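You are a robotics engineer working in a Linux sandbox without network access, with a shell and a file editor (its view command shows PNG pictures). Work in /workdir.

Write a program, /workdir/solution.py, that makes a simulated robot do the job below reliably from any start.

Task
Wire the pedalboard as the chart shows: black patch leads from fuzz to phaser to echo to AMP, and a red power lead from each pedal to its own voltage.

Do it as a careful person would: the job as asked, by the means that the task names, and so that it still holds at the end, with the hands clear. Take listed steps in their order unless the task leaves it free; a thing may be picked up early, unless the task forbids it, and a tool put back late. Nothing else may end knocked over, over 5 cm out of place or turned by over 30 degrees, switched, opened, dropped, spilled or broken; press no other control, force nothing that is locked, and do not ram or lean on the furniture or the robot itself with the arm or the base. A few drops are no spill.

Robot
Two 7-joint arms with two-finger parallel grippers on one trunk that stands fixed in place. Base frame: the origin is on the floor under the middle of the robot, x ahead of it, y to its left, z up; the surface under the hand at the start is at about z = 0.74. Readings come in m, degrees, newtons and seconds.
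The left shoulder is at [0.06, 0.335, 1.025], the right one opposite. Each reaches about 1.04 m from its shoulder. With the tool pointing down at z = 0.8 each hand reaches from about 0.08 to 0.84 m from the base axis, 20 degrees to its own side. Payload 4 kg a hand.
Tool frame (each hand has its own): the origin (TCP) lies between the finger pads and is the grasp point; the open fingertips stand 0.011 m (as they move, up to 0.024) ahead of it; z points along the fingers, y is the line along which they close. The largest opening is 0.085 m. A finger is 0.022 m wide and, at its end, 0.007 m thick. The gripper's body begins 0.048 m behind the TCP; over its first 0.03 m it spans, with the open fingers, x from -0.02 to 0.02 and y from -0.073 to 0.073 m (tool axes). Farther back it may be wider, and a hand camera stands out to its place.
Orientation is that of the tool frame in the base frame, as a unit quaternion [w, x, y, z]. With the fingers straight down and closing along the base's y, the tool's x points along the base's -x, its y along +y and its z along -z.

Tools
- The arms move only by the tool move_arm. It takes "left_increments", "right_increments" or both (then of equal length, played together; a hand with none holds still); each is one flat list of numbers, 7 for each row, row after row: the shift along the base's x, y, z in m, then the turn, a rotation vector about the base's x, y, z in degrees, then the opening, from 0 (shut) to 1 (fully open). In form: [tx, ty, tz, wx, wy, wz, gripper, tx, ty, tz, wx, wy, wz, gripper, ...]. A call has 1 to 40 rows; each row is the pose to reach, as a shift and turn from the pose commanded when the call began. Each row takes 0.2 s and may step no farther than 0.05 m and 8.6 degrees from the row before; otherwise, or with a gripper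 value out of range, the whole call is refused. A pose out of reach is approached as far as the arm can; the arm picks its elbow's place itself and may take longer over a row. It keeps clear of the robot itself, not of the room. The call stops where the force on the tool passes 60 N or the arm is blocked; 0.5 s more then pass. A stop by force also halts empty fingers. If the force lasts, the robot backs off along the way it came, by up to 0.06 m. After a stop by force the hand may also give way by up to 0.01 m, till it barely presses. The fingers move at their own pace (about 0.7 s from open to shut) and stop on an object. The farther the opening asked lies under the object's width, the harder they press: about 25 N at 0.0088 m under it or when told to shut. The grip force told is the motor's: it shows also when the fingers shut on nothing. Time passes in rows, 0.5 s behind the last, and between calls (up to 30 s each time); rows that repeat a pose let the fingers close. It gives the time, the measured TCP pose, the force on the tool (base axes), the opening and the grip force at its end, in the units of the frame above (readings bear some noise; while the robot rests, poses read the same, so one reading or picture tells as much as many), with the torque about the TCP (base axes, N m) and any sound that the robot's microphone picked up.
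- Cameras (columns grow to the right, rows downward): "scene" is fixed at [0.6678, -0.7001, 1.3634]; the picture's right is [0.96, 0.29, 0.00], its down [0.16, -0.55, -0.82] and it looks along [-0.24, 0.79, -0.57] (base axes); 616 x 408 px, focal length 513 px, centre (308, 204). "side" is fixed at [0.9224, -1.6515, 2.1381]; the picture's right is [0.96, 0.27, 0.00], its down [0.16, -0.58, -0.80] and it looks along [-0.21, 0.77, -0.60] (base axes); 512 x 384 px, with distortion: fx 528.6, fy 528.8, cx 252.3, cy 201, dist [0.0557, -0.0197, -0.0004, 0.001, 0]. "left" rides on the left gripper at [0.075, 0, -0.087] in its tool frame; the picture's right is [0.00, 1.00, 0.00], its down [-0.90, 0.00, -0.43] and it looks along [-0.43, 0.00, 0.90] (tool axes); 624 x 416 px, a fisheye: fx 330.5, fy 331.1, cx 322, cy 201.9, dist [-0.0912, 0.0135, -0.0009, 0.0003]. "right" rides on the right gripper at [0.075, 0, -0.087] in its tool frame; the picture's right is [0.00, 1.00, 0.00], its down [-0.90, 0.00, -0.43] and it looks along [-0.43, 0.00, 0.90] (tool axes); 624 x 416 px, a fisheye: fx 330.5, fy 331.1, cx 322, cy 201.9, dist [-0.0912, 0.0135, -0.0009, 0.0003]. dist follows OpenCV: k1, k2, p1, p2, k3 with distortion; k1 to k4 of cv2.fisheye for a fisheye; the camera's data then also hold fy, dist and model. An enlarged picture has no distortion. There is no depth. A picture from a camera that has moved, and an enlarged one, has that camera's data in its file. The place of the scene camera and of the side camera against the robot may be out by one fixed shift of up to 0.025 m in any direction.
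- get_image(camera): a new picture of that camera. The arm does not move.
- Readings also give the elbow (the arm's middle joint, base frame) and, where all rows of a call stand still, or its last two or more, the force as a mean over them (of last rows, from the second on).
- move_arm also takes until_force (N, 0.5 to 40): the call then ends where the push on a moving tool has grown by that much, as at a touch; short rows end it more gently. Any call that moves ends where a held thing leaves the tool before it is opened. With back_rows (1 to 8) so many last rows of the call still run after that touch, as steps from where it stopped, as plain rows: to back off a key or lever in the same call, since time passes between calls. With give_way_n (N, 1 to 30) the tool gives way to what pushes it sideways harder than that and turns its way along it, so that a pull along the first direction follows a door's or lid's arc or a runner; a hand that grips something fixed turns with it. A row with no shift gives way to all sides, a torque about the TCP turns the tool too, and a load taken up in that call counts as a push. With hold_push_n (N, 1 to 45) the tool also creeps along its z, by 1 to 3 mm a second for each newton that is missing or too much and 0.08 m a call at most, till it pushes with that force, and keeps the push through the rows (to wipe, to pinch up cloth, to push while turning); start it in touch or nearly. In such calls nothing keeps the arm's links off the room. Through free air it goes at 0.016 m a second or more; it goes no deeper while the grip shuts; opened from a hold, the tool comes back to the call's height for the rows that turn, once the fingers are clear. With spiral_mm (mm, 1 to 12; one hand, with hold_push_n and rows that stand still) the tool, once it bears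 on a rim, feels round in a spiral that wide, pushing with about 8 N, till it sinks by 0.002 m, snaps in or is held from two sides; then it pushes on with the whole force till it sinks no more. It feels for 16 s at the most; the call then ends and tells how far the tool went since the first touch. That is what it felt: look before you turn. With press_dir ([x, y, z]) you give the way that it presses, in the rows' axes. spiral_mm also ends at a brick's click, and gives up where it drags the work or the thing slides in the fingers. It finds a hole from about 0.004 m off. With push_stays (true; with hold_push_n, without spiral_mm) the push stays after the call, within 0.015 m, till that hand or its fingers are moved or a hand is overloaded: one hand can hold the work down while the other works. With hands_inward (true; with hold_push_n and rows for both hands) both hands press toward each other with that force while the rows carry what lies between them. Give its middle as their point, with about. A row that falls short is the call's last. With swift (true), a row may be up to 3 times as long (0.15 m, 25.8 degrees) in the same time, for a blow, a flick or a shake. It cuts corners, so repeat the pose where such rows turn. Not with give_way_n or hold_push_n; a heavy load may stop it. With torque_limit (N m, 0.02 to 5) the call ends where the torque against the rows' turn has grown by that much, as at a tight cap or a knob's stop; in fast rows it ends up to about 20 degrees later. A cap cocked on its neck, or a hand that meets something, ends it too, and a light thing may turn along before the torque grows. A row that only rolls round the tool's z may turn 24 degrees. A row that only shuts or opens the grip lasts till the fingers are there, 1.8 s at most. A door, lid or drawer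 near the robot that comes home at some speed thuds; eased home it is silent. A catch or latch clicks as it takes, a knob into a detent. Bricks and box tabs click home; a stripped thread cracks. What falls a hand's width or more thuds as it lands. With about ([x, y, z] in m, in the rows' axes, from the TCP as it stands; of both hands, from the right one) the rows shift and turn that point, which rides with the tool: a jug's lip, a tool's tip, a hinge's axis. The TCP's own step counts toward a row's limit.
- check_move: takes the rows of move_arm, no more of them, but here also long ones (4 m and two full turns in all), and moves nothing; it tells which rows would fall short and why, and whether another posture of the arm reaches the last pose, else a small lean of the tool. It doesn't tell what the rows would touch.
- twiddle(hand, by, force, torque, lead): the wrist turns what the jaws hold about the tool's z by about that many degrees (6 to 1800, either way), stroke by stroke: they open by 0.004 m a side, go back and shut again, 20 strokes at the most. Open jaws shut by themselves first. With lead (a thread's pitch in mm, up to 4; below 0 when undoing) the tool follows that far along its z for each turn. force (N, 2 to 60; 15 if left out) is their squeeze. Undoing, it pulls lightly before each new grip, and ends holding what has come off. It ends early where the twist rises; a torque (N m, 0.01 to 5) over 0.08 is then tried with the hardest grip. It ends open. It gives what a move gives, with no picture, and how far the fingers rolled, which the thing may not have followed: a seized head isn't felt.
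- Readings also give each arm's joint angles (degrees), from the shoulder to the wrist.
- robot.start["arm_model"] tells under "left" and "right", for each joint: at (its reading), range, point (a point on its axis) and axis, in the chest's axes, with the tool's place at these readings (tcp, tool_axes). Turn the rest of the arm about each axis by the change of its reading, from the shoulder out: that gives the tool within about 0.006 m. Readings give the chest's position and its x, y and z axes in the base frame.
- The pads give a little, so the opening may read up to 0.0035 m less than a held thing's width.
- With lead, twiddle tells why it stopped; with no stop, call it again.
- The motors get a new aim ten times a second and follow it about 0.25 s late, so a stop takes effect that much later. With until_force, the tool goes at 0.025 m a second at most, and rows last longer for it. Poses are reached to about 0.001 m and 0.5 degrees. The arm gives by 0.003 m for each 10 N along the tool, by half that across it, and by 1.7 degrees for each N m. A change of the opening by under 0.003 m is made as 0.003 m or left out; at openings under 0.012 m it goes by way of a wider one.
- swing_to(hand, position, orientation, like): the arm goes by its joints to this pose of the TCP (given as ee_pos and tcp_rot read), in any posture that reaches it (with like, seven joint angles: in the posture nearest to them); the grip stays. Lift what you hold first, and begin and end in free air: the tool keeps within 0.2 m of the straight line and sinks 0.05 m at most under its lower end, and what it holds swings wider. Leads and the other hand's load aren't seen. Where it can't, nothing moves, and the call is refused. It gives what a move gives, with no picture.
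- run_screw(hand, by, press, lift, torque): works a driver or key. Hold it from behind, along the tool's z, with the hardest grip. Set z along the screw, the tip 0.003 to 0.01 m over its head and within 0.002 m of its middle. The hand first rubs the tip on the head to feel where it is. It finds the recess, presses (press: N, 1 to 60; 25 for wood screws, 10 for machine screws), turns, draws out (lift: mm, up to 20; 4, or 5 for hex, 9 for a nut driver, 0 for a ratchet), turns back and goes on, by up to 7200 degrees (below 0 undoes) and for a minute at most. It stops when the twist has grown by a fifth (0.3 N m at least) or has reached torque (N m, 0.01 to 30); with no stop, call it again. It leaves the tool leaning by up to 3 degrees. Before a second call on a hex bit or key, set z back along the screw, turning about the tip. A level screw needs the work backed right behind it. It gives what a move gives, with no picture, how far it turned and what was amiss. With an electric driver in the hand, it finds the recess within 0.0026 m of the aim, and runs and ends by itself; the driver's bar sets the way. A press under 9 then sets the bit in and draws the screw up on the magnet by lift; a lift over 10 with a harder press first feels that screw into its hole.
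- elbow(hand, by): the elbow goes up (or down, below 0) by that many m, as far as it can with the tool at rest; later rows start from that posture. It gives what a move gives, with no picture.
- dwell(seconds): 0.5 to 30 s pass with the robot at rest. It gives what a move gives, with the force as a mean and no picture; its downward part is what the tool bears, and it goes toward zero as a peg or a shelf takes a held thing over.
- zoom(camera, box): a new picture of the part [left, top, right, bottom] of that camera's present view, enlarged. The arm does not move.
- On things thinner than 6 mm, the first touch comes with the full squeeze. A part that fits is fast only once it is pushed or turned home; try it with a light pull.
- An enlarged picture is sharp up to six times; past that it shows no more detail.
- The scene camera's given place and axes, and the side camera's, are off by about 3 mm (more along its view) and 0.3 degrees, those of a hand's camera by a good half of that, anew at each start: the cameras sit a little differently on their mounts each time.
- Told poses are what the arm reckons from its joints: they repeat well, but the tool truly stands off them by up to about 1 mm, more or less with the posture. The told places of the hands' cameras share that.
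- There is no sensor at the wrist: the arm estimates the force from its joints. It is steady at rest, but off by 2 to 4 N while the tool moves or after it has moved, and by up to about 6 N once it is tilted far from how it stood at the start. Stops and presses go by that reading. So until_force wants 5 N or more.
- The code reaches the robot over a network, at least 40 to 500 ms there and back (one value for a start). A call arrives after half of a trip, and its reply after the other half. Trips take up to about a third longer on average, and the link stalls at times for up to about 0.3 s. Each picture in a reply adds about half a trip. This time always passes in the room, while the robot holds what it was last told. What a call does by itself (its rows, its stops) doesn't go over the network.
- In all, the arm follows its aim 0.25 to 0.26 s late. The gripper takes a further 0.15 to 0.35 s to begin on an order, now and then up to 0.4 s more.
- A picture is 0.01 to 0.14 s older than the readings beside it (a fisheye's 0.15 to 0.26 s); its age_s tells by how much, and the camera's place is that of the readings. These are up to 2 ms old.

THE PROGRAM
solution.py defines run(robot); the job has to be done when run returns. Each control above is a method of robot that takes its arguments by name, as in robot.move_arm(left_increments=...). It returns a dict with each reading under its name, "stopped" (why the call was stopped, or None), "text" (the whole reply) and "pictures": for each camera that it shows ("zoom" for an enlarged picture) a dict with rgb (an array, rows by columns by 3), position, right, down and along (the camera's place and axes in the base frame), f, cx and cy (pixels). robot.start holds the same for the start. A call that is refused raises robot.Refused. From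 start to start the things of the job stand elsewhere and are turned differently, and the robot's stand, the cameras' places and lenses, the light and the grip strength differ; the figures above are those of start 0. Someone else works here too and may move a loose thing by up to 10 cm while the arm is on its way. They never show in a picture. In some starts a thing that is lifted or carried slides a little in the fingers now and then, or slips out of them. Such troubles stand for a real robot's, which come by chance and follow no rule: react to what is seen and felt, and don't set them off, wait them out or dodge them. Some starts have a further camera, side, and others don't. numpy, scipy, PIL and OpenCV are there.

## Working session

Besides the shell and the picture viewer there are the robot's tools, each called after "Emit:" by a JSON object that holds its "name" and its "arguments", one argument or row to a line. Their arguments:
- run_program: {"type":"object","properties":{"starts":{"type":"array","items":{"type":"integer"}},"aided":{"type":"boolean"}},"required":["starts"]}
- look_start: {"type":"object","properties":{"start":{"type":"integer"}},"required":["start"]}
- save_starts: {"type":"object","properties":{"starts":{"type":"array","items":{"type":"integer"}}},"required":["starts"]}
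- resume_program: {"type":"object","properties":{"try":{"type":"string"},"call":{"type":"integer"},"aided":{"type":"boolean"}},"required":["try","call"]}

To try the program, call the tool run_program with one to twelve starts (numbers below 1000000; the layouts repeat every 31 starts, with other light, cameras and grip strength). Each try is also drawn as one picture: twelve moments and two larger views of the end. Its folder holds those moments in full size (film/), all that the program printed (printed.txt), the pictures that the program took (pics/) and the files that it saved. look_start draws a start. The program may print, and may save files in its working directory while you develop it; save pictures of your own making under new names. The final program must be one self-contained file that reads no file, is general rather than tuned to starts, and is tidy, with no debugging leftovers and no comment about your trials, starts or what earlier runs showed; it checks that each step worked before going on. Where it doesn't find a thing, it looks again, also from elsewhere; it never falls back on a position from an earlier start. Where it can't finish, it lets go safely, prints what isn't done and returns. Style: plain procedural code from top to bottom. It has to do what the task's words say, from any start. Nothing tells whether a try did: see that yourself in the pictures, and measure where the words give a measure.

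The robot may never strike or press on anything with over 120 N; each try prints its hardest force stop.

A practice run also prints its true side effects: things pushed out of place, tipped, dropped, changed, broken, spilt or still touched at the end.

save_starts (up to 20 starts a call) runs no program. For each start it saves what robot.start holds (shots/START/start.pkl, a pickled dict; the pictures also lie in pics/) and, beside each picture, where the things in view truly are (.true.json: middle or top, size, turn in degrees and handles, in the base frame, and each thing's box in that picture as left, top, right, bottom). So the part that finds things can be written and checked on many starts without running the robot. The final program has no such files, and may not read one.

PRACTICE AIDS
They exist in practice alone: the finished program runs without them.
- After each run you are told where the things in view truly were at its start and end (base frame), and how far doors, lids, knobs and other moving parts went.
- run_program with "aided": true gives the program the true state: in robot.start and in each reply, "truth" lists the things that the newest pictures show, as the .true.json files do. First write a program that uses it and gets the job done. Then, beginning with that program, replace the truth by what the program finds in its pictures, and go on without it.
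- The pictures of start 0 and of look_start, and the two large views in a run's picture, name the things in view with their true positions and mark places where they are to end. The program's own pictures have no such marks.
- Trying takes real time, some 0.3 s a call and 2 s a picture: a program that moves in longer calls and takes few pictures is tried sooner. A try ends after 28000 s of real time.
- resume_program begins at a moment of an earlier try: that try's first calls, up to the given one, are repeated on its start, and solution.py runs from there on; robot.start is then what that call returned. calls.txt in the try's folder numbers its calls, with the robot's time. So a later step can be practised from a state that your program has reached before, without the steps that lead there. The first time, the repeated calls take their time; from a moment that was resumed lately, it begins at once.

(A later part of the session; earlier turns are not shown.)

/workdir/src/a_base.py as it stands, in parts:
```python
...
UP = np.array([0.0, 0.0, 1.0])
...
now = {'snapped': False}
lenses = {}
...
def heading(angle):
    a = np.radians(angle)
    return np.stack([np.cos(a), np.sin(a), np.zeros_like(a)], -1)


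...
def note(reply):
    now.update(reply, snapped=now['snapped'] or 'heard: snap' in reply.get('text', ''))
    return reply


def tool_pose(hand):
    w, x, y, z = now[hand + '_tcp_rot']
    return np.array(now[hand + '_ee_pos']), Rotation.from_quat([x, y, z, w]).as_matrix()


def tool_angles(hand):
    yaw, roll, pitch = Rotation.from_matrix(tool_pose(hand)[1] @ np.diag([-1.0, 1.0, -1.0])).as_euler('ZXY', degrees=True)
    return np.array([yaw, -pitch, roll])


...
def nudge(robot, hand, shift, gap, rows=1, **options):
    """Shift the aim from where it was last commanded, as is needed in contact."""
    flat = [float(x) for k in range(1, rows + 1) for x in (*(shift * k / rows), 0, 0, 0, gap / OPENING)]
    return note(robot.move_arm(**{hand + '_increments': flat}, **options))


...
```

```bash
cd /workdir/dev; python3 lg.py '019*'; cat ld.py ds.py mont.py; ls /workdir/runs/019_start1 /workdir/runs/019_start1/film
```

```text
019_start0 11:FUZZOUT@214,166 | 41:PHASERIN@190,192 BOOT[73] | 86:shift@218,86/-30 | 99:PHASEROUT@179,133 | 131:shift@213,100/60 | 144:ECHOIN@267,145 | 173:shift@38,208/50 | 186:AMP@174,168 BOOT[213] UNSURE[226] | 229:shift@290,262/90 | 243:ECHOOUT@189,198 | 275:SUPPLY9V@314,168 | 297:FUZZ9V@281,37 r11 | 320:SUPPLY18V@347,198 | 343:PHASER18V@329,245 | 367:shift@397,102/70 | 380:ECHO12V@361,161 | 403:shift@410,86/50 | 416:SUPPLY12V@384,137 

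019_start1 11:FUZZOUT@155,108 | 41:PHASERIN@147,148 BOOT[60] PULL[67] FAILED[79] | 82:shift@111,99/80 go!88 | 95:shift@100,59/40 go!98 | 103:shift@102,115/100 go!109 | 116:shift@102,130/110 go!122 | 129:shift@96,142/120 go!138 | 142:shift@95,156/140 go!151 | 155:shift@119,113/90 | 168:PHASEROUT@104,222 | 199:ECHOIN@266,112 | 229:AMP@175,74 r20 | 260:ECHOOUT@228,45 r22 | 290:SUPPLY9V@246,177 | 313:FUZZ9V@215,223 | 337:shift@277,256/12 | 350:PHASER18V@219,195 UNSURE[376] | 379:shift@222,110/130 | 388:N | 391:shift@241,121/130 | 404:SUPPLY18V@260,162 | 428:NNNNNNNN | 452:shift@116,146/70 | 465:PHASERIN@159,165 BOOT[497] | 510:NNNNNNNN 

019_start10 11:FUZZOUT@184,98 | 43:PHASERIN@171,138 | 71:L PHASEROUT@198,180 | 111:L shift@235,229/12 | 130:ECHOIN@260,125 | 160:ECHOOUT@161,67 r24 | 192:shift@367,152/130 | 206:NNNN | 218:shift@460,138/110 go!222 | 227:NN | 233:SUPPLY9V@300,99 | 256:L FUZZ9V@238,177 chk! | 256:FUZZ9V@238,177 | 287:SUPPLY18V@311,187 | 309:L PHASER18V@309,230 chk! | 309:L PHASER18V@309,230 chk! | 309:L PHASER18V@309,230 chk! | 309:L PHASER18V@309,230 chk! | 309:L PHASER18V@309,230 chk! | 309:L PHASER18V@309,230 chk! | 309:L PHASER18V@309,230 chk! | 309:L PHASER18V@309,230 chk! | 309:shift@313,227/4 | 337:shift@419,91/190 | 346:shift@406,88/200 empty | 357:shift@422,88/170 | 366:shift@423,87/180 | 375:shift@421,87/180 | 388:shift@393,99/190 empty | 399:shift@391,100/200 empty | 410:N | 413:shift@377,70/4 go!419 | 426:N | 429:shift@393,74/12 go!435 | 442:shift@396,74/12 go!448 go!449 | 455:N | 458:shift@493,53/120 go!462 | 467:N | 470:shift@483,97/70 go!474 | 479:shift@476,87/60 go!485 | 492:shift@487,164/130 go!496 | 501:shift@496,111/80 go!505 | 510:shift@479,85/50 go!514 | 519:shift@485,97/60 go!523 | 528:shift@495,113/80 go!532 | 537:shift@484,161/130 go!541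 | 546:N | 549:shift@451,96/80 empty | 560:NN | 566:shift@451,96/80 empty | 577:shift@431,103/140 go!581 | 586:shift@448,117/110 | 595:shift@415,99/180 | 604:shift@492,53/120 go!608 | 613:shift@492,52/120 go!617 | 622:N | 625:shift@490,54/120 | 634:shift@493,52/120 go!638 | 643:N | 646:shift@491,53/120 go!650 | 655:shift@504,37/140 go!659 

019_start14 11:FUZZOUT@157,144 | 42:PHASERIN@160,179 BOOT[73] go!92 PULL[93] BOOT[123] | 140:PHASEROUT@184,59 | 169:ECHOIN@268,97 | 198:AMP@172,217 UNSURE[227] | 230:shift@285,278/70 | 244:ECHOOUT@185,206 | 276:SUPPLY9V@266,149 | 297:FUZZ9V@228,205 | 320:SUPPLY18V@385,222 | 344:L PHASER18V@360,266 | 374:shift@365,118/40 | 387:SUPPLY12V@351,169 | 410:shift@284,154/120 | 423:shift@344,123/50 | 436:ECHO12V@402,135 go!455 go!456 

019_start21 11:PHASERIN@208,60 | 39:FUZZOUT@204,99 | 68:PHASEROUT@210,159 | 97:ECHOIN@274,193 | 127:AMP@217,238 | 155:shift@288,290/12 | 168:ECHOOUT@234,279 | 202:SUPPLY9V@321,239 | 225:FUZZ9V@293,284 | 250:shift@498,122/90 | 263:SUPPLY18V@329,80 | 286:N | 289:shift@394,82/140 | 298:shift@399,86/150 | 307:shift@400,87/150 | 316:shift@402,89/150 | 329:NN | 335:shift@464,168/110 | 348:SUPPLY12V@435,59 UNSURE[371] | 374:shift@276,187/12 | 387:ECHO12V@248,218 r35 | 410:NNNNNNNN 

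019_start4 11:FUZZOUT@175,148 | 39:PHASERIN@173,181 | 71:PHASEROUT@142,221 | 102:ECHOIN@190,277 chk! | 102:ECHOIN@190,277 chk! | 102:ECHOIN@190,277 chk! | 102:L shift@169,240/40 | 124:ECHOIN@230,128 | 156:shift@234,64/-30 go!162 go!165 search[172] | 175:AMP@188,103 r39 | 206:shift@227,79/40 search[222] | 225:ECHOOUT@147,119 r22 | 260:SUPPLY9V@416,211 | 283:FUZZ9V@342,278 | 308:SUPPLY18V@331,97 r33 | 331:N search[337] | 340:NNNNNNN | 361:ECHO12V@315,198 UNSURE[385] | 388:shift@419,121/100 | 401:SUPPLY12V@416,182 | 424:shift@384,132/150 search[440] | 443:NN | 449:shift@299,147/140 go!455 | 463:shift@339,84/50 | 476:N | 479:PHASER18V@425,139 

019_start5 11:FUZZOUT@214,148 | 40:PHASERIN@188,167 | 70:PHASEROUT@110,187 UNSURE[101] | 104:shift@196,247/110 | 118:shift@267,201/40 | 131:ECHOIN@307,124 BOOT[163] go!181 PULL[182] STUCK[186] | 189:AMP@147,76 r10 go!194 FAILED[196] | 199:AMP@148,75 r10 FAILED[206] | 209:shift@176,74/-30 | 222:AMP@160,138 | 252:ECHOOUT@198,65 r54 go!259 FAILED[264] | 267:ECHOOUT@235,105 FAILED[274] | 277:shift@321,151/100 | 290:ECHOOUT@221,178 | 320:SUPPLY9V@324,179 | 344:FUZZ9V@291,247 | 368:SUPPLY18V@310,78 FAILED[375] | 378:SUPPLY18V@311,77 FAILED[385] | 388:shift@483,124/80 | 401:shift@323,81/12 | 414:SUPPLY18V@302,170 | 437:NNNNNNNNN | 464:shift@457,170/50 | 477:ECHO12V@388,190 | 500:NNNNNNNNNNNNNNNNNNNNNNNN 

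019_start7 11:FUZZOUT@89,132 | 42:PHASERIN@141,170 BOOT[68] go!70 | 88:PHASEROUT@129,215 UNSURE[120] | 123:shift@186,265/90 | 137:ECHOIN@67,199 BOOT[170] go!180 PULL[181] FAILED[193] | 196:shift@52,65/110 empty | 207:N | 210:shift@62,80/100 go!217 | 225:NN | 231:AMP@190,79 FAILED[238] | 241:AMP@190,79 FAILED[248] | 251:shift@221,85/-30 | 264:shift@30,117/140 | 277:AMP@216,82 BOOT[304] | 318:shift@327,115/90 | 327:ECHOOUT@366,201 | 362:SUPPLY9V@223,144 | 386:FUZZ9V@177,172 | 409:SUPPLY18V@329,149 | 431:PHASER18V@257,184 | 453:shift@443,111/80 | 466:shift@405,169/70 | 479:SUPPLY12V@354,150 | 502:ECHO12V@405,77 | 525:N | 528:shift@371,65/90 empty | 541:NN | 547:shift@368,64/90 | 558:NNN 

import json,glob,sys,os,numpy as np,cv2,types
from PIL import Image
sys.path.insert(0,'/workdir/dev')
from mont import mont
def load(f):
    p=json.load(open(f[:-4]+'.json')); p['rgb']=np.array(Image.open(f).convert('RGB')); return p
def pics(run,pat='*zoom'): return [load(f) for f in sorted(glob.glob(f'/workdir/runs/{run}/pics/{pat}.png'))]
def lib():
    m=types.ModuleType('S'); m.log=lambda *a:None; m.mark=lambda *a,**k:None; exec(compile(''.join(open(f).read() for f in sorted(glob.glob('/workdir/src/*.py'))),'sol','exec'),m.__dict__); return m
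def draw(S,P,plan,leads=(),table=None,extra=(),scale=1):
    h,w=plan['seen'].shape; v,u=np.mgrid[0:h,0:w]*0.001
    G=S.place(plan['frame'],u+plan['corner'][0],v+plan['corner'][1],S.TABLE+.005); im=np.zeros((h,w,3),np.uint8)
    for p in P:
        a=S.sample(p,p['rgb'],G); m=a.min(2)>0; im[m]=a[m]
    im=cv2.resize(im,None,fx=scale,fy=scale)
    px=lambda X:np.int32(S.plan_pixels(plan,np.array(X))[::-1].T*scale+.5)
    if table: cv2.polylines(im,[px(table[0]+[0,0,S.TABLE])],True,(255,255,255))
    for k,l in enumerate(leads):
        c=[(0,255,0),(0,255,255),(255,255,0)][k%3]
        if l['path'] is not None: cv2.polylines(im,[px(l['path'])],False,c)
        for e in l['ends']:
            if e: a,b=px([e['centre'],e['centre']+.03*S.heading(e['yaw'])]); cv2.circle(im,a,3,c); cv2.line(im,a,b,c)
    for X in extra: cv2.circle(im,px([X])[0],5,(255,0,255),2)
    return im
"""dataset of surveys: plan + true loose patch plug centres"""
from sv import *
def each(runs,step=1):
    for run in runs:
        try: ms=surveys(run)
        except Exception: continue
        for m in ms[::step]:
            yield run,m,[picture(run,p) for p in m['pics']]
def true_plugs(m,kind):
    T=[t for p in m['pics'] for t in (p['truth'] or []) if t['name']==kind+' plug']; out=[]
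    for t in T:
        c=np.array(t['centre'])
        if not any(np.linalg.norm(c-o)<.003 for o in out): out.append(c)
    return out
import sys, numpy as np
from PIL import Image, ImageDraw
def mont(ims, cols, out='/tmp/a.png', labels=None, scale=1):
    ims=[np.array(Image.open(i).convert('RGB')) if isinstance(i,str) else i for i in ims]
    H=max(i.shape[0] for i in ims);W=max(i.shape[1] for i in ims)
    o=np.zeros((H*(-(-len(ims)//cols)),W*cols,3),np.uint8)
    for k,i in enumerate(ims):
        if i.ndim==2: i=np.dstack([i]*3)
        o[k//cols*H:k//cols*H+i.shape[0],k%cols*W:k%cols*W+i.shape[1]]=i
    im=Image.fromarray(o)
    if scale!=1: im=im.resize((int(im.width*scale),int(im.height*scale)),Image.LANCZOS)
    if labels:
        d=ImageDraw.Draw(im)
        for k,l in enumerate(labels): d.text((k%cols*W*scale+3,k//cols*H*scale+3),str(l),fill=(0,255,0))
    im.save(out)
if __name__=='__main__':
    mont(sys.argv[3:],int(sys.argv[1]),labels=[f.split('/')[-1] for f in sys.argv[3:]],scale=float(sys.argv[2]))
/workdir/runs/019_start1:
calls.txt
film
film.png
log.txt
marks.pkl
pics
printed.txt
solution.py

/workdir/runs/019_start1/film:
00_0s.png
01_67s.png
02_88s.png
03_140s.png
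04_178s.png
05_264s.png
06_329s.png
07_459s.png
08_578s.png
09_797s.png
10_941s.png
11_1101s.png
```

```bash
cd /workdir/dev; python3 sv.py raw 019_start21 286 410 019_start5 437 500
```

```text
(no output)
```

View /tmp/a.png

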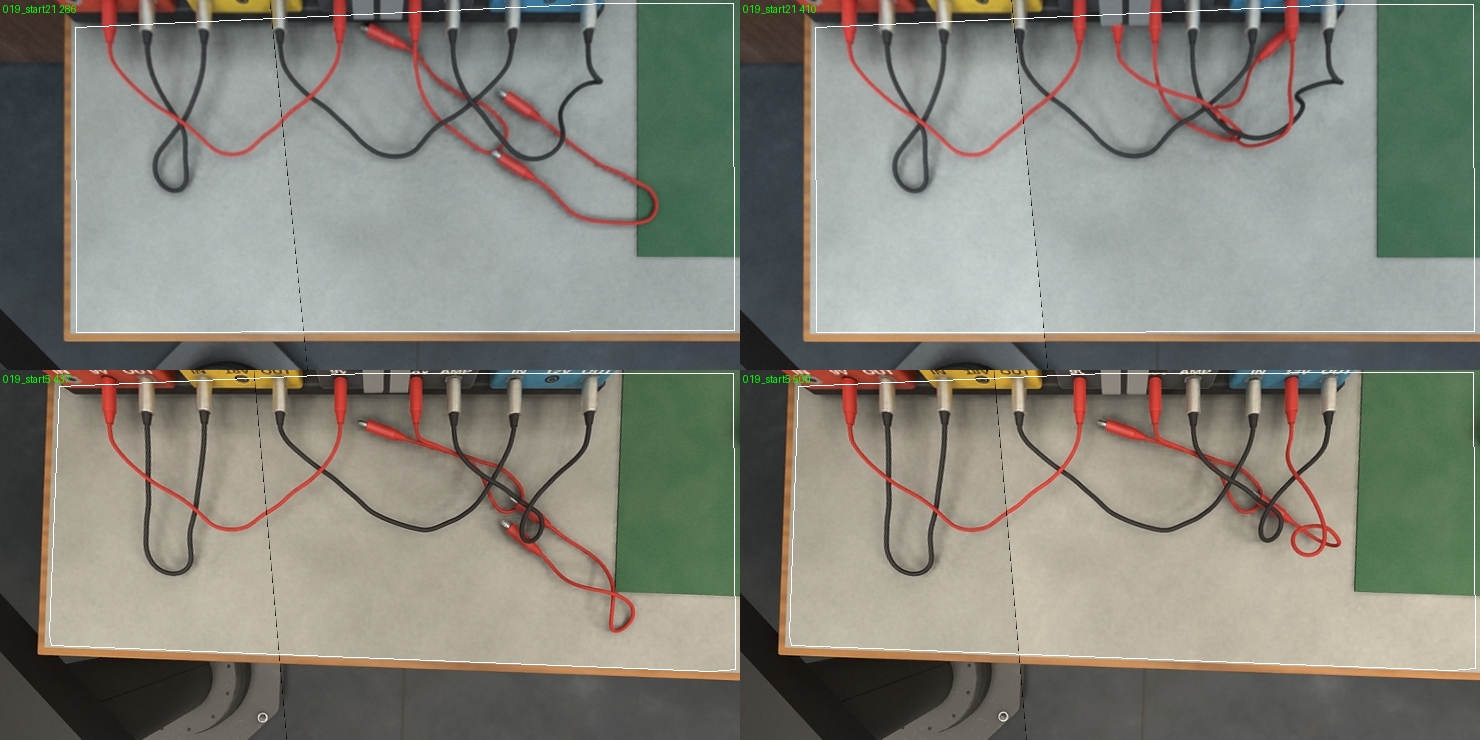

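```bash
cd /workdir/dev; python3 sv.py raw 019_start21 11 250 263 019_start5 11 368 414 019_start4 11 019_start10 11
```

```text
(no output)
```

View /tmp/a.png

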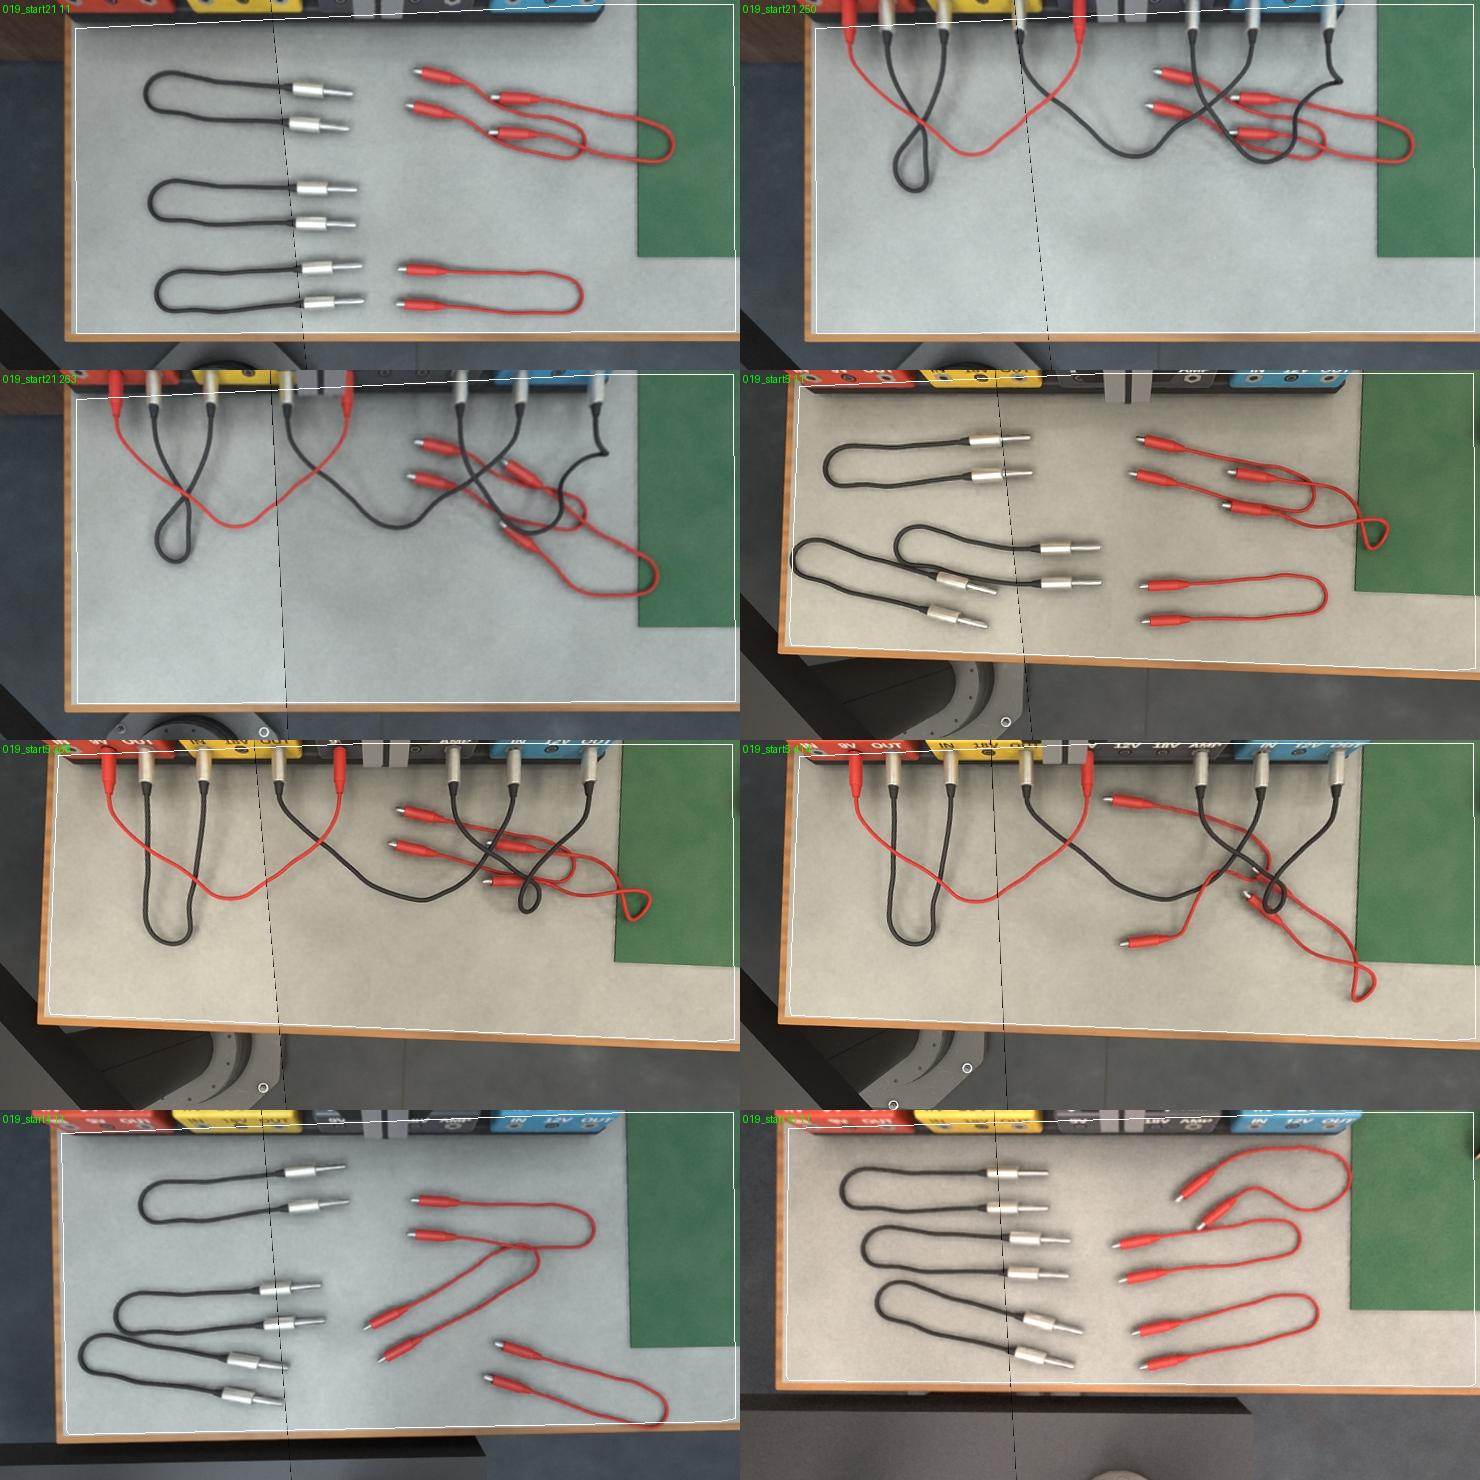

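```bash
cd /workdir/dev; cat pushes.py; python3 pushes.py 019_start0; python3 pushes.py 019_start14; python3 pushes.py 019_start7 | cut -c1-900
```

```text
import re,sys,glob
only='all' not in sys.argv
for run in [a for a in sys.argv[1:] if a!='all']:
  for f in sorted(glob.glob(f'/workdir/runs/{run}/log.txt')):
    print(f.split('/')[-2]); cur=''; pre=''; out=[]
    for l in open(f):
        if ' try ' in l: pre=re.search(r'\((.*?)\)',l).group(1)+' '+l.split()[2][0]
        if '] socket' in l:
            out.append(cur); cur=l.strip().replace('socket ','')+' '+pre+' |'; last=0
        for w in ('BOOT','PULL','go failed'):
            if w in l and cur: cur+=' '+w
        m=re.search(r'aim (\S+) gone (\S+) F (\S+) \[ *(\S+) +(\S+) *\] (\S+)',l)
        if m:
            a,d,F,y,z,g=map(float,m.groups())
            if a<last: cur+=' ;'
            last=a
            if F>6 or 'SNAP' in l: cur+=' %.0f/%.0f:%.0f(%.0f,%.0f)'%(d,a,F,y,z)+('*' if 'SNAP' in l else '')
        if 'SEATED' in l or 'FAILED' in l or 'STUCK' in l: out.append(cur); cur=''
    for c in out:
        if c and (not only or 'BOOT' in c or 'PULL' in c): print(' ',c)
019_start0
  [50] PHASER IN 0.97 [-0.6 -1.5] 15, 0 r | ; 8/12:8(-0,-2) 8/14:12(-1,-4) 11/16:10(0,-4) 11/18:13(0,-5) 14/20:15(-1,-9) 17/22:13(-2,-6) 20/24:10(2,-7) 22/26:9(-0,-7) 22/28:12(1,-8) 25/30:14(-1,-8) 25/32:17(-1,-10) 25/33:20(-0,-11) 25/33:20(0,-9) 25/33:18(-0,-11) 25/34:20(1,-12) BOOT ; 0/4:9(-0,-3) 0/6:13(-0,-4) 3/8:9(-0,1)*
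  [195] AMP 0.98 [0.4 0.8] 15, 0 r | ; 11/14:6(-1,-2) 12/16:9(-0,-3) 12/18:12(1,-3) 15/20:13(-2,-4) 18/22:14(-0,-3) 20/24:11(0,-5) 23/26:13(-2,-6) 24/28:11(-3,-6) 26/30:12(-0,-5) BOOT ; 0/4:9(1,-3) 0/6:12(1,-4) 3/8:10(3,-2)*
019_start14
  [51] PHASER IN 0.98 [ 1.4 -1.2] 15, 0 r | ; 1/6:8(0,-2) 2/8:11(1,-3) 6/10:10(0,-7) 26/28:9(-1,-12) 26/30:14(-1,-12) 26/32:16(-1,-13) 26/33:18(-1,-13) 26/34:20(-1,-13) 26/34:20(-1,-13) 26/34:19(-1,-12) 26/34:18(-0,-14) BOOT ; 0/4:7(0,-2) 1/6:12(1,-4) 2/8:11(-1,-1) 3/10:14(-1,-1) 5/12:16(-1,-2) 6/14:18(-1,-3) 8/16:20(-1,-3) 10/18:19(0,-4) 12/20:20(-1,-3) 14/22:17(-1,-3) 17/24:18(-2,-4) 18/26:20(-2,-4) 21/28:18(0,-4) go failed PULL ; 0/4:8(0,0) 1/6:10(0,0) 6/8:6(-0,-0) 8/10:7(1,-0)
  [105] PHASER IN 0.98 [ 0.2 -3.5] 15, 0 r | ; 18/22:7(-0,-0) 19/24:10(-1,-1) 21/26:10(0,0) 21/28:14(-0,-2) 22/30:15(-1,-2) 24/32:15(-1,-2) 26/34:16(-0,-4) BOOT ; 0/4:7(0,-2) 0/6:9(-0,-3) 1/8:14(-0,-5) 5/10:10(3,-4) 8/12:10(1,-3) 8/14:14(1,-4) 12/16:11(3,-2)*
019_start7
  [51] PHASER IN 0.98 [-1.6  1.1] 15, 0 r | ; 11/14:7(-0,-4) 11/16:10(-0,-4) 12/18:14(-1,-6) 15/20:13(-1,-6) 16/22:14(-0,-8) 20/24:14(-1,-9) 22/26:12(-1,-11) 26/28:11(-1,-17) BOOT go failed ; 0/4:7(-1,-2) 1/6:11(-1,-4) 4/8:9(-0,-2) 5/10:12(-1,-3) 7/12:12(1,-2) 10/14:9(-0,-1) 12/16:11(0,-1) 14/18:8(1,-0) 16/20:10(-0,-0) 18/22:10(0,-1)*
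  [147] ECHO IN 0.96 [-2.   2.2] 15, 0 r | 10/16:12(1,-4) 11/16:8(2,-3) 11/18:10(3,-3) 11/19:12(4,-3) ; 0/4:9(1,-2) 1/6:13(2,-4) 2/8:12(3,-2) 4/10:11(2,-0) 6/12:13(1,-4) 17/20:8(1,-2) BOOT ; go failed PULL ;
  [286] AMP 0.95 [-1.9  3. ] 15, 0 r | ; 14/18:10(0,-2) 15/20:12(1,-3) 22/26:9(2,-1) 22/28:10(1,-2) 24/30:15(2,-2) 24/32:16(2,-1) 26/34:15(4,-3) BOOT ; 5/10:10(2,-1) 8/12:10(0,0)*
```

```bash
cd /workdir/dev; cat exp.sh e2.py; sed -n '48,56p' ../runs/019_start7/calls.txt | cut -c1-200; sed -n '/^\[42\] surv/,/^\[62\]/p' ../runs/019_start7/log.txt | cut -c1-220
```

```text
#!/bin/bash
cd /workdir; cat src/*.py $1 dev/debug.py > solution.py; python3 -m py_compile solution.py

def run(robot):
    global log
    note(robot.start); hand='right'; lenses[hand]={'fix':0}
    p0,R0=tool_pose(hand); yaw=tool_angles(hand)[0]; A=np.array([heading(yaw),heading(yaw+90),UP]).T; inward=A[:,0]
    print(p0,tool_angles(hand))
    def lg(*a):
        p,R=tool_pose(hand)
        if 'push' in str(a[0]): print(a[0][8:],'at',np.round((p-p0)@A*1000,1),'rot',np.round(Rotation.from_matrix(R@R0.T).as_rotvec(degrees=True)@A,1),'F',np.round(np.array(now['right_force'])@A,0),'T',np.round(np.array(now['right_wrist_torque'])@A,2),a[2],a[3])
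    log=lg
    centre=p0*[1,1,0]+JACK_Z*UP+0.046*inward
    go(robot,hand,[(p0+0.012*inward,tool_angles(hand))],0.0,step=0.01,until_force=SNAG)
    d=work_along(robot,hand,centre,inward,0.013,12.0)
    work_along(robot,hand,centre,inward,0.041-d,19.0)
48 113.5 s move_arm
49 121.0 s move_arm
50 122.8 s move_arm
51 123.0 s zoom
52 124.4 s move_arm
53 125.5 s move_arm
54 126.6 s move_arm
55 127.7 s move_arm
56 128.8 s move_arm
[42] survey [ 0.4539  0.2727 47.0494] 0.52 93.5
[42] leads [(4.0, ['FUZZ OUT', (141, 170, -97, 0.99)]), (-0.2, [(130, 215, -97, 0.98), (125, 250, -100, 0.99)]), (6.9, [(202, 44, -107, 0.96), (191, 77, -108, 0.98)])] 33.3
[42] try right PHASER IN [141 170] (15, 0) 0 gap 0.024 retreat 0.0 0.0
[45] close look [-1.1  1.7  0. ] 4.8 0.91 0.99
[47] down [0.5 0.2 0.4] [0.5, -1.4, -0.9] None
[48] gap 0.0128 30.3 [1.3, -1.8, 0.5]
[50] carried True 0.0128 [0.1, 0.5, -1.4] [23.1, 59.3, -49.4, 79.1, -122.3, -50.8, -38.5]
[51] socket PHASER IN 0.98 [-1.6  1.1]
[53]    push aim 4.0 gone 3.8 F 1.6 [-0.4  1.1] 0.0128 
[54]    push aim 8.0 gone 7.6 F 0.8 [-0.9  1.9] 0.0128 
[55]    push aim 12.0 gone 11.6 F 0.8 [0.7 1.1] 0.0128 
[56]    push aim 16.0 gone 16.0 F 0.4 [0.9 3. ] 0.0128 
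[57]    push aim 4.0 gone 3.7 F 1.6 [-0.6 -1.8] 0.0128 
[58]    push aim 8.0 gone 5.7 F 5.2 [-1.4 -2.2] 0.0128 
[59]    push aim 10.0 gone 7.7 F 4.7 [-1.8 -3. ] 0.0128 
[60]    push aim 14.0 gone 11.1 F 6.7 [-0.1 -3.7] 0.0128 
[61]    push aim 16.0 gone 11.2 F 9.8 [-0.4 -4.3] 0.0128 
[62]    push aim 18.0 gone 11.7 F 14.3 [-0.6 -5.9] 0.0128 
```

```bash
cd /workdir/dev; cat > e3.py <<'EOF'

def run(robot):
    note(robot.start); hand='right'; lenses[hand]={'fix':0}
    p0,R0=tool_pose(hand); yaw=tool_angles(hand)[0]; A=np.array([heading(yaw),heading(yaw+90),UP]).T; inward=A[:,0]
    print(p0,tool_angles(hand))
    idle=np.array(now['right_force']); T0=np.array(now['right_wrist_torque']); J0=np.array(now['right_joint angles'])
    aim=0
    for k in range(30):
        F=(idle-now['right_force'])@inward
        step=0.004 if F<4 else 0.002
        if F>20 or now['snapped'] or aim>0.045: break
        nudge(robot,hand,step*inward,0.0,rows=2); aim+=step
        p,R=tool_pose(hand)
        print('%.0f'%(aim*1000),'at',np.round((p-p0)@A*1000,1),'rot',np.round(Rotation.from_matrix(R@R0.T).as_rotvec(degrees=True)@A,1),'F',np.round((np.array(now['right_force'])-idle)@A,1),'T',np.round((np.array(now['right_wrist_torque'])-T0)@A,2),now['right_finger_gap'],now['snapped'])
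    print(np.array(now['right_joint angles'])-J0)
EOF
./exp.sh dev/e3.py
```

```text
(no output)
```

Emit:
{"name": "resume_program", "arguments": {
  "try": "019_start7",
  "call": 52
}}

```text
start 7: the program ran to its end; ended at 142 s after 16 calls; force stops 0; side effects: ped patch1 a is still touched; picture: runs/021_start7/film.png
truly, at the start (base frame, m): patch lead middle [0.326, 0.09, 0.743]; patch plug middle [0.38, -0.004, 0.746], turned -141.0 degrees; patch plug middle [0.407, 0.018, 0.746], turned -141.0 degrees; patch lead middle [0.351, 0.177, 0.743]; patch plug middle [0.409, 0.085, 0.746], turned -138.0 degrees; patch plug middle [0.435, 0.108, 0.746], turned 42.0 degrees; patch lead middle [0.508, 0.179, 0.743]; patch plug middle [0.547, 0.077, 0.746], turned -150.0 degrees; patch plug middle [0.577, 0.094, 0.746], turned -150.0 degrees; power lead middle [0.535, -0.063, 0.743]; power plug middle [0.483, 0.018, 0.745], turned 28.0 degrees; power plug middle [0.514, 0.035, 0.745], turned -151.0 degrees; power lead middle [0.657, -0.138, 0.743]; power plug middle [0.575, -0.083, 0.745], turned 46.0 degrees; power plug middle [0.599, -0.058, 0.745], turned 46.0 degrees; power lead middle [0.738, -0.109, 0.742]
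truly, at the end (base frame, m): patch lead middle [0.326, 0.09, 0.743]; patch plug middle [0.38, -0.004, 0.746], turned -141.0 degrees; patch plug middle [0.407, 0.018, 0.746], turned -141.0 degrees; patch lead middle [0.439, 0.131, 0.768]; patch plug middle [0.531, 0.182, 0.785], turned 133.0 degrees; patch plug middle [0.5, 0.225, 0.786], turned 12.0 degrees; patch lead middle [0.508, 0.179, 0.743]; patch plug middle [0.547, 0.077, 0.746], turned -150.0 degrees; patch plug middle [0.577, 0.094, 0.746], turned -150.0 degrees; power lead middle [0.535, -0.063, 0.743]; power plug middle [0.484, 0.019, 0.745], turned 28.0 degrees; power plug middle [0.514, 0.035, 0.745], turned -151.0 degrees; power lead middle [0.657, -0.138, 0.743]; power plug middle [0.575, -0.083, 0.745], turned 46.0 degrees; power plug middle [0.599, -0.058, 0.745], turned 46.0 degrees; power lead middle [0.738, -0.109, 0.742]
[0.502  0.1503 0.8075] [47.2136 15.244  -0.1396]
4 at [ 4.   0.2 -0.7] rot [ 0.1  0.1 -0.1] F [-1.9  0.1 -2. ] T [ 0.09 -0.24 -0.03] 0.0128 False
8 at [ 8.6  0.1 -0.3] rot [0.  0.1 0. ] F [-0.4  0.2 -0.6] T [ 0.05 -0.07  0.01] 0.0128 False
12 at [12.2  0.5  0. ] rot [0.  0.1 0. ] F [-0.5  0.4 -1. ] T [ 0.01 -0.1  -0.09] 0.0128 False
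16 at [16.6 -0.1 -0.1] rot [0.  0.1 0. ] F [-0.7  1.4 -2. ] T [-0.13 -0.23 -0.13] 0.0128 False
20 at [19.9  0.   0.1] rot [0.  0.1 0. ] F [-2.  -0.2 -1.3] T [ 0.09 -0.12 -0.04] 0.0128 False
24 at [21.9  0.   0.3] rot [ 0.1  0.5 -0.3] F [-5.  -0.6 -0.7] T [ 0.12  0.1  -0.12] 0.0128 False
26 at [25.3  0.2 -0.1] rot [ 0.1  0.5 -0.5] F [-2.4 -0.8 -0.7] T [ 0.06  0.05 -0.03] 0.0128 False
30 at [27.9  0.1 -0.6] rot [ 0.2  0.7 -0.4] F [-6.5  1.2  0.4] T [-0.09 -0.02 -0.05] 0.0128 False
32 at [28.5  0.1 -0.7] rot [ 0.1  0.9 -0.6] F [-10.4   1.3   0.6] T [-0.16 -0.03 -0.09] 0.0128 False
34 at [29.1 -0.1 -0.5] rot [ 0.   1.  -0.5] F [-12.    1.2   1.9] T [-0.11  0.18 -0.07] 0.0128 False
36 at [29.6 -0.1 -0.4] rot [-0.   1.3 -0.5] F [-15.9   1.3   3.1] T [-0.23  0.17 -0.11] 0.0128 False
38 at [31.8  0.1  0.3] rot [-0.1  1.4 -0.5] F [-16.3   0.3   4.6] T [-0.04  0.36 -0.09] 0.0128 False
40 at [33.8  0.1  1. ] rot [-0.1  1.4 -0.5] F [-15.1   0.2   5.2] T [-0.04  0.48 -0.04] 0.0128 False
42 at [35.6 -0.   1.1] rot [-0.   1.6 -0.4] F [-18.6  -0.4   6.5] T [-0.06  0.35 -0.03] 0.0128 False
44 at [36.9  0.1  1.4] rot [-0.   1.6 -0.4] F [-19.6  -1.1   6.3] T [0.05 0.28 0.02] 0.0128 False
46 at [38.6  0.1  1.6] rot [ 0.   1.7 -0.4] F [-19.9  -1.1   6.7] T [0.09 0.41 0.02] 0.0128 False
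[  3.7   4.6  -0.8 -13.1  -2.4  -7.3   6.8]
{} cpu 0
```

```bash
cd /workdir/dev; cat > e3.py <<'EOF'

def run(robot):
    note(robot.start); hand='right'; lenses[hand]={'fix':0}
    p0,R0=tool_pose(hand); yaw=tool_angles(hand)[0]; A=np.array([heading(yaw),heading(yaw+90),UP]).T; inward=A[:,0]
    idle=np.array(now['right_force']); T0=np.array(now['right_wrist_torque'])
    aim=0; lift=0; 
    for k in range(30):
        p,R=tool_pose(hand); Fv=(np.array(now['right_force'])-idle)@A; F=-Fv[0]; gone=(p-p0)@inward
        step=0.004 if F<4 else 0.002
        if F>20 or now['snapped'] or aim>0.055: break
        lag=max(aim-gone,0)
        d=0.25*lag-lift; lift+=d
        turn=-Rotation.from_matrix(R@R0.T).as_rotvec(degrees=True)*(F>3)
        row=[*(step*inward+d*UP),*turn,0.0]
        note(robot.move_arm(right_increments=[float(x) for x in [*(np.array(row)/2),*row]])); aim+=step
        p,R=tool_pose(hand)
        print('%.0f'%(aim*1000),'%.1f'%(lift*1000),'at',np.round((p-p0)@A*1000,1),'rot',np.round(Rotation.from_matrix(R@R0.T).as_rotvec(degrees=True)@A,1),'F',np.round((np.array(now['right_force'])-idle)@A,1),'T',np.round((np.array(now['right_wrist_torque'])-T0)@A,2),now['right_finger_gap'],now['snapped'])
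EOF
./exp.sh dev/e3.py
```

```text
(no output)
```

Emit:
{"name": "resume_program", "arguments": {
  "try": "019_start7",
  "call": 52
}}

```text
start 7: the program ran to its end; ended at 145 s after 18 calls; force stops 0; side effects: ped board is still touched; ped patch1 a is still touched; picture: runs/022_start7/film.png
truly, at the start (base frame, m): patch lead middle [0.326, 0.09, 0.743]; patch plug middle [0.38, -0.004, 0.746], turned -141.0 degrees; patch plug middle [0.407, 0.018, 0.746], turned -141.0 degrees; patch lead middle [0.351, 0.177, 0.743]; patch plug middle [0.409, 0.085, 0.746], turned -138.0 degrees; patch plug middle [0.435, 0.108, 0.746], turned 42.0 degrees; patch lead middle [0.508, 0.179, 0.743]; patch plug middle [0.547, 0.077, 0.746], turned -150.0 degrees; patch plug middle [0.577, 0.094, 0.746], turned -150.0 degrees; power lead middle [0.535, -0.063, 0.743]; power plug middle [0.483, 0.018, 0.745], turned 28.0 degrees; power plug middle [0.514, 0.035, 0.745], turned -151.0 degrees; power lead middle [0.657, -0.138, 0.743]; power plug middle [0.575, -0.083, 0.745], turned 46.0 degrees; power plug middle [0.599, -0.058, 0.745], turned 46.0 degrees; power lead middle [0.738, -0.109, 0.742]
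truly, at the end (base frame, m): patch lead middle [0.326, 0.09, 0.743]; patch plug middle [0.38, -0.004, 0.746], turned -141.0 degrees; patch plug middle [0.407, 0.018, 0.746], turned -141.0 degrees; patch lead middle [0.439, 0.131, 0.768]; patch plug middle [0.53, 0.18, 0.785], turned 129.0 degrees; patch plug middle [0.501, 0.225, 0.786], turned 11.0 degrees; patch lead middle [0.508, 0.179, 0.743]; patch plug middle [0.547, 0.077, 0.746], turned -150.0 degrees; patch plug middle [0.577, 0.094, 0.746], turned -150.0 degrees; power lead middle [0.535, -0.063, 0.743]; power plug middle [0.484, 0.019, 0.745], turned 28.0 degrees; power plug middle [0.514, 0.035, 0.745], turned -151.0 degrees; power lead middle [0.657, -0.138, 0.743]; power plug middle [0.575, -0.083, 0.745], turned 46.0 degrees; power plug middle [0.599, -0.058, 0.745], turned 46.0 degrees; power lead middle [0.738, -0.109, 0.742]
4 0.0 at [ 3.8  0.2 -0.3] rot [ 0.1  0.1 -0. ] F [-1.6 -0.4 -1.1] T [ 0.18 -0.24  0.02] 0.0128 False
8 0.1 at [ 7.8  0.1 -0.4] rot [0. 0. 0.] F [-0.8 -0.9 -1.9] T [ 0.07 -0.18  0.06] 0.0128 False
12 0.1 at [12.1 -0.4 -0.3] rot [0. 0. 0.] F [ 0.   0.8 -0.9] T [-0.01 -0.01 -0.13] 0.0128 False
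16 0.0 at [16.3 -0.6  0.1] rot [0.1 0.1 0.1] F [-0.8  2.9 -0.9] T [-0.09 -0.08 -0.04] 0.0128 False
20 0.0 at [19.4 -0.8 -0.2] rot [ 0.1  0.2 -0.2] F [-2.2  2.5 -1.9] T [ 0.03 -0.14 -0.01] 0.0128 False
24 0.1 at [21.3 -0.7 -0.5] rot [ 0.1  0.5 -0.2] F [-6.3  1.2  0. ] T [0.08 0.   0.07] 0.0128 False
26 0.7 at [21.8 -0.4 -0.5] rot [-0.1  0.3  0.1] F [-9.8  1.8 -0.3] T [ 0.13 -0.1   0.06] 0.0128 False
28 1.1 at [26.  -0.7 -0.1] rot [0. 0. 0.] F [-5.1  1.7 -2.6] T [ 0.02 -0.11 -0.04] 0.0128 False
30 0.5 at [27.4 -0.4  0.6] rot [0.1 0.1 0. ] F [-8.6  2.  -0.1] T [ 0.   -0.15 -0.01] 0.0128 False
32 0.7 at [27.6 -0.4  0.5] rot [ 0.1  0.6 -0. ] F [-12.6   2.1   1. ] T [-0.03 -0.03 -0.05] 0.0128 False
34 1.1 at [27.8 -0.3  0.7] rot [-0.2 -0.3  0.1] F [-14.2   0.6   1.1] T [0.11 0.02 0.01] 0.0128 False
36 1.6 at [29.6 -0.4  1.9] rot [0.  0.1 0.1] F [-15.2   1.2   3. ] T [0.06 0.12 0.06] 0.0128 False
38 1.6 at [29.9 -0.3  1.8] rot [ 0.1  0.4 -0.3] F [-18.5   1.7   4.1] T [0.14 0.23 0.03] 0.0128 False
40 2.0 at [33.7 -0.2  3.3] rot [-0.2 -0.2 -0.2] F [-16.4   1.2   5. ] T [0.22 0.13 0.11] 0.012 False
42 1.6 at [34.9 -0.1  3.6] rot [-0.2  0.1  0.3] F [-18.7   0.7   6.3] T [0.26 0.28 0.14] 0.012 False
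44 1.8 at [42.1 -1.1  9.6] rot [ 0.4 -0.9 -0.3] F [-10.2   1.7   9.1] T [ 0.06 -0.03  0.04] 0.0 False
46 0.5 at [42.5 -1.   9.4] rot [-0.1  0.2 -0.2] F [-15.5   1.3  12.5] T [-0.03  0.21 -0.03] 0.0 False
48 0.9 at [42.6 -1.1  9.4] rot [0.  0.4 0.2] F [-20.5   1.3  13.3] T [ 0.02  0.29 -0.11] 0.0 False
{} cpu 0
```

```bash
cd /workdir/dev; sed -n '/^\[139\]/,/^\[189\]/p' ../runs/019_start5/log.txt | cut -c1-260 | tail -32; python3 pushes.py 019_start4 all | cut -c1-300
```

```text
[153]    push aim 16.0 gone 10.1 F 15.6 [  1.8 -10. ] 0.0128 
[154]    push aim 17.7 gone 11.7 F 14.1 [  4.3 -10.1] 0.0124 
[155]    push aim 19.7 gone 14.2 F 13.4 [  4.1 -11.2] 0.0121 
[156]    push aim 21.7 gone 22.2 F 7.0 [  3.2 -14.9] 0.0 
[157]    push aim 23.7 gone 22.6 F 9.1 [  3.4 -17.1] 0.0 
[158]    push aim 25.7 gone 24.7 F 9.1 [  3.4 -17.1] 0.0 
[159]    push aim 27.7 gone 24.7 F 11.8 [  3.7 -18.3] 0.0 
[160]    push aim 29.7 gone 24.8 F 15.7 [  3.2 -17.5] 0.0 
[161]    push aim 31.3 gone 24.9 F 19.9 [  4.8 -20.2] 0.0 
[162]    push aim 31.3 gone 24.9 F 19.9 [  5.9 -18.9] 0.0 
[163]    ! ['stopped in row 7 (right hand): the held thing left the tool; the commanded pose is now the measured one']
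[163]    push aim 31.3 gone 25.0 F 4.1 [-1.3 -2.7] 0.0 
[163] BOOT
[167]    push aim 4.0 gone 0.1 F 6.0 [ 1.2 -1.4] 0.0128 
[168]    push aim 6.0 gone 0.2 F 9.9 [ 2.5 -3.5] 0.0128 
[169]    push aim 8.0 gone 1.6 F 11.9 [ 3.3 -2.6] 0.0128 
[170]    push aim 10.0 gone 5.7 F 7.2 [ 2.6 -4. ] 0.0128 
[171]    push aim 12.0 gone 6.3 F 9.9 [ 3. -4.] 0.0128 
[172]    push aim 14.0 gone 7.5 F 11.3 [ 2.7 -3.7] 0.0128 
[173]    push aim 16.0 gone 11.5 F 10.1 [2.9 1.3] 0.0128 
[174]    push aim 18.0 gone 12.9 F 8.1 [1.3 2.3] 0.0128 
[175]    push aim 20.0 gone 13.0 F 12.6 [2.6 2.1] 0.0133 
[176]    push aim 22.0 gone 18.5 F 5.2 [2.9 0.2] 0.0128 
[177]    push aim 24.0 gone 19.4 F 8.0 [ 3.5 -0.2] 0.0128 
[178]    push aim 26.0 gone 20.5 F 7.4 [ 3.5 -0.6] 0.0128 
[181]    ! ["stopped in row 8 (right hand): the force on the tool changed by as much as was asked; the commanded pose now lies on the row's line, as far along as the tool got"]
[181] go failed right (array([ 0.6985, -0.1317,  0.8146]), array([46.7265, 14.5853, -6.3283])) [ 0.6907 -0.1404  0.8136] [-6.2, 59.0, -46.3, 74.7, -129.3, -50.0, -1.0] ["stopped in row 8 (right hand): the force on the tool changed by as much as was asked; the 
[182] PULL 0.03
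[183]    ! ['stopped in row 2 (right hand): the held thing left the tool; the commanded pose is now the measured one']
[183]    push aim 4.0 gone 2.4 F 2.4 [ 3. -1.] 0.0 
[186] STUCK ECHO IN 386.3
[189] survey [ 0.4091  0.1422 47.1675] 0.49 388.5
019_start4
  [20] FUZZ OUT 0.97 [ 1.2 -0. ] 15, 0 r | ; 9/14:10(0,-5) 17/20:6(0,-2) 19/22:7(-1,-3)*
  [48] PHASER IN 0.97 [ 1.  -0.4] 15, 0 r | ; 8/12:8(1,-3) 8/14:10(1,-5) 9/16:14(2,-8) 14/18:8(0,-5) 14/20:11(0,-6) 18/22:6(1,-4) 19/24:8(2,-3)*
  [80] PHASER OUT 0.95 [ 1.4 -0.8] 15, 0 r | 14/16:6(1,-2) ; 7/12:8(-1,-4) 8/14:10(-1,-5) 8/16:11(0,-4) 14/20:9(0,-3) 16/22:10(-1,-3) 19/24:9(-2,-2)*
  [133] ECHO IN 0.96 [ 1.  -0.4] 15, 0 r | 8/12:9(1,-4) 8/14:14(2,-7) ; 5/8:7(2,-1) 11/14:7(1,-0) 12/16:9(0,-2) 12/18:10(1,-2) 13/20:13(1,-5) 21/26:8(2,-3) 23/28:9(2,-2)*
  [184] AMP 0.93 [ 1. -2.] 15, 0 r | ; 8/12:8(2,-2) 9/14:10(0,-3) 10/16:9(1,-2) 10/18:13(2,-3) 14/20:11(-0,-4) 17/22:8(1,-2) 18/24:11(1,-3) 21/26:9(-0,-3)*
  [235] ECHO OUT 0.97 [ 0.8 -2.6] 0, 0 r | 5/12:12(0,-5) 13/16:7(-1,-6) ; 0/6:9(1,-3) 1/8:11(2,-3) 8/14:7(3,2) 9/16:12(4,0) 12/18:8(1,3) 12/20:11(1,2) 18/24:10(1,2) 22/26:6(2,5)*
  [269] SUPPLY 9V 0.89 [ 1.4 -0.3] 8, 0 r | 12/16:8(1,-2) 12/18:12(2,-3) 17/20:8(2,-2)*
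  [294] FUZZ 9V 0.81 [1.2 0. ] 15, -5 r | 8/12:7(-1,-2) 9/14:10(-1,-2) 9/16:12(-2,-2) 14/18:7(-2,-3)*
  [317] SUPPLY 18V 0.88 [ 1.  -0.3] 15, 0 r | 9/12:7(-0,-3) 10/14:7(1,-3) 11/16:10(2,-2) 16/18:6(2,-2)*
  [371] ECHO 12V 0.84 [ 1.2 -1.7] 15, 0 r | 12/16:6(-0,-0) 13/18:10(0,-1) 17/20:6(1,-1)*
  [410] SUPPLY 12V 0.85 [ 0.6 -0.7] 15, 0 r | 10/16:8(1,-5) 11/18:10(1,-5) 16/20:3(3,0)*
  [488] PHASER 18V 0.86 [ 1.2 -0.3] 8, 0 r | 8/10:7(1,-4) 8/12:9(0,-5) 9/14:11(-1,-7) 10/16:13(0,-6) 10/18:14(-0,-9) 11/20:18(1,-9) 14/20:13(0,-6)*
```

```bash
cd /workdir/dev; python3 sv.py raw 019_start1 82 142 388 428 019_start10 160 192 206 019_start7 196
```

```text
(no output)
```

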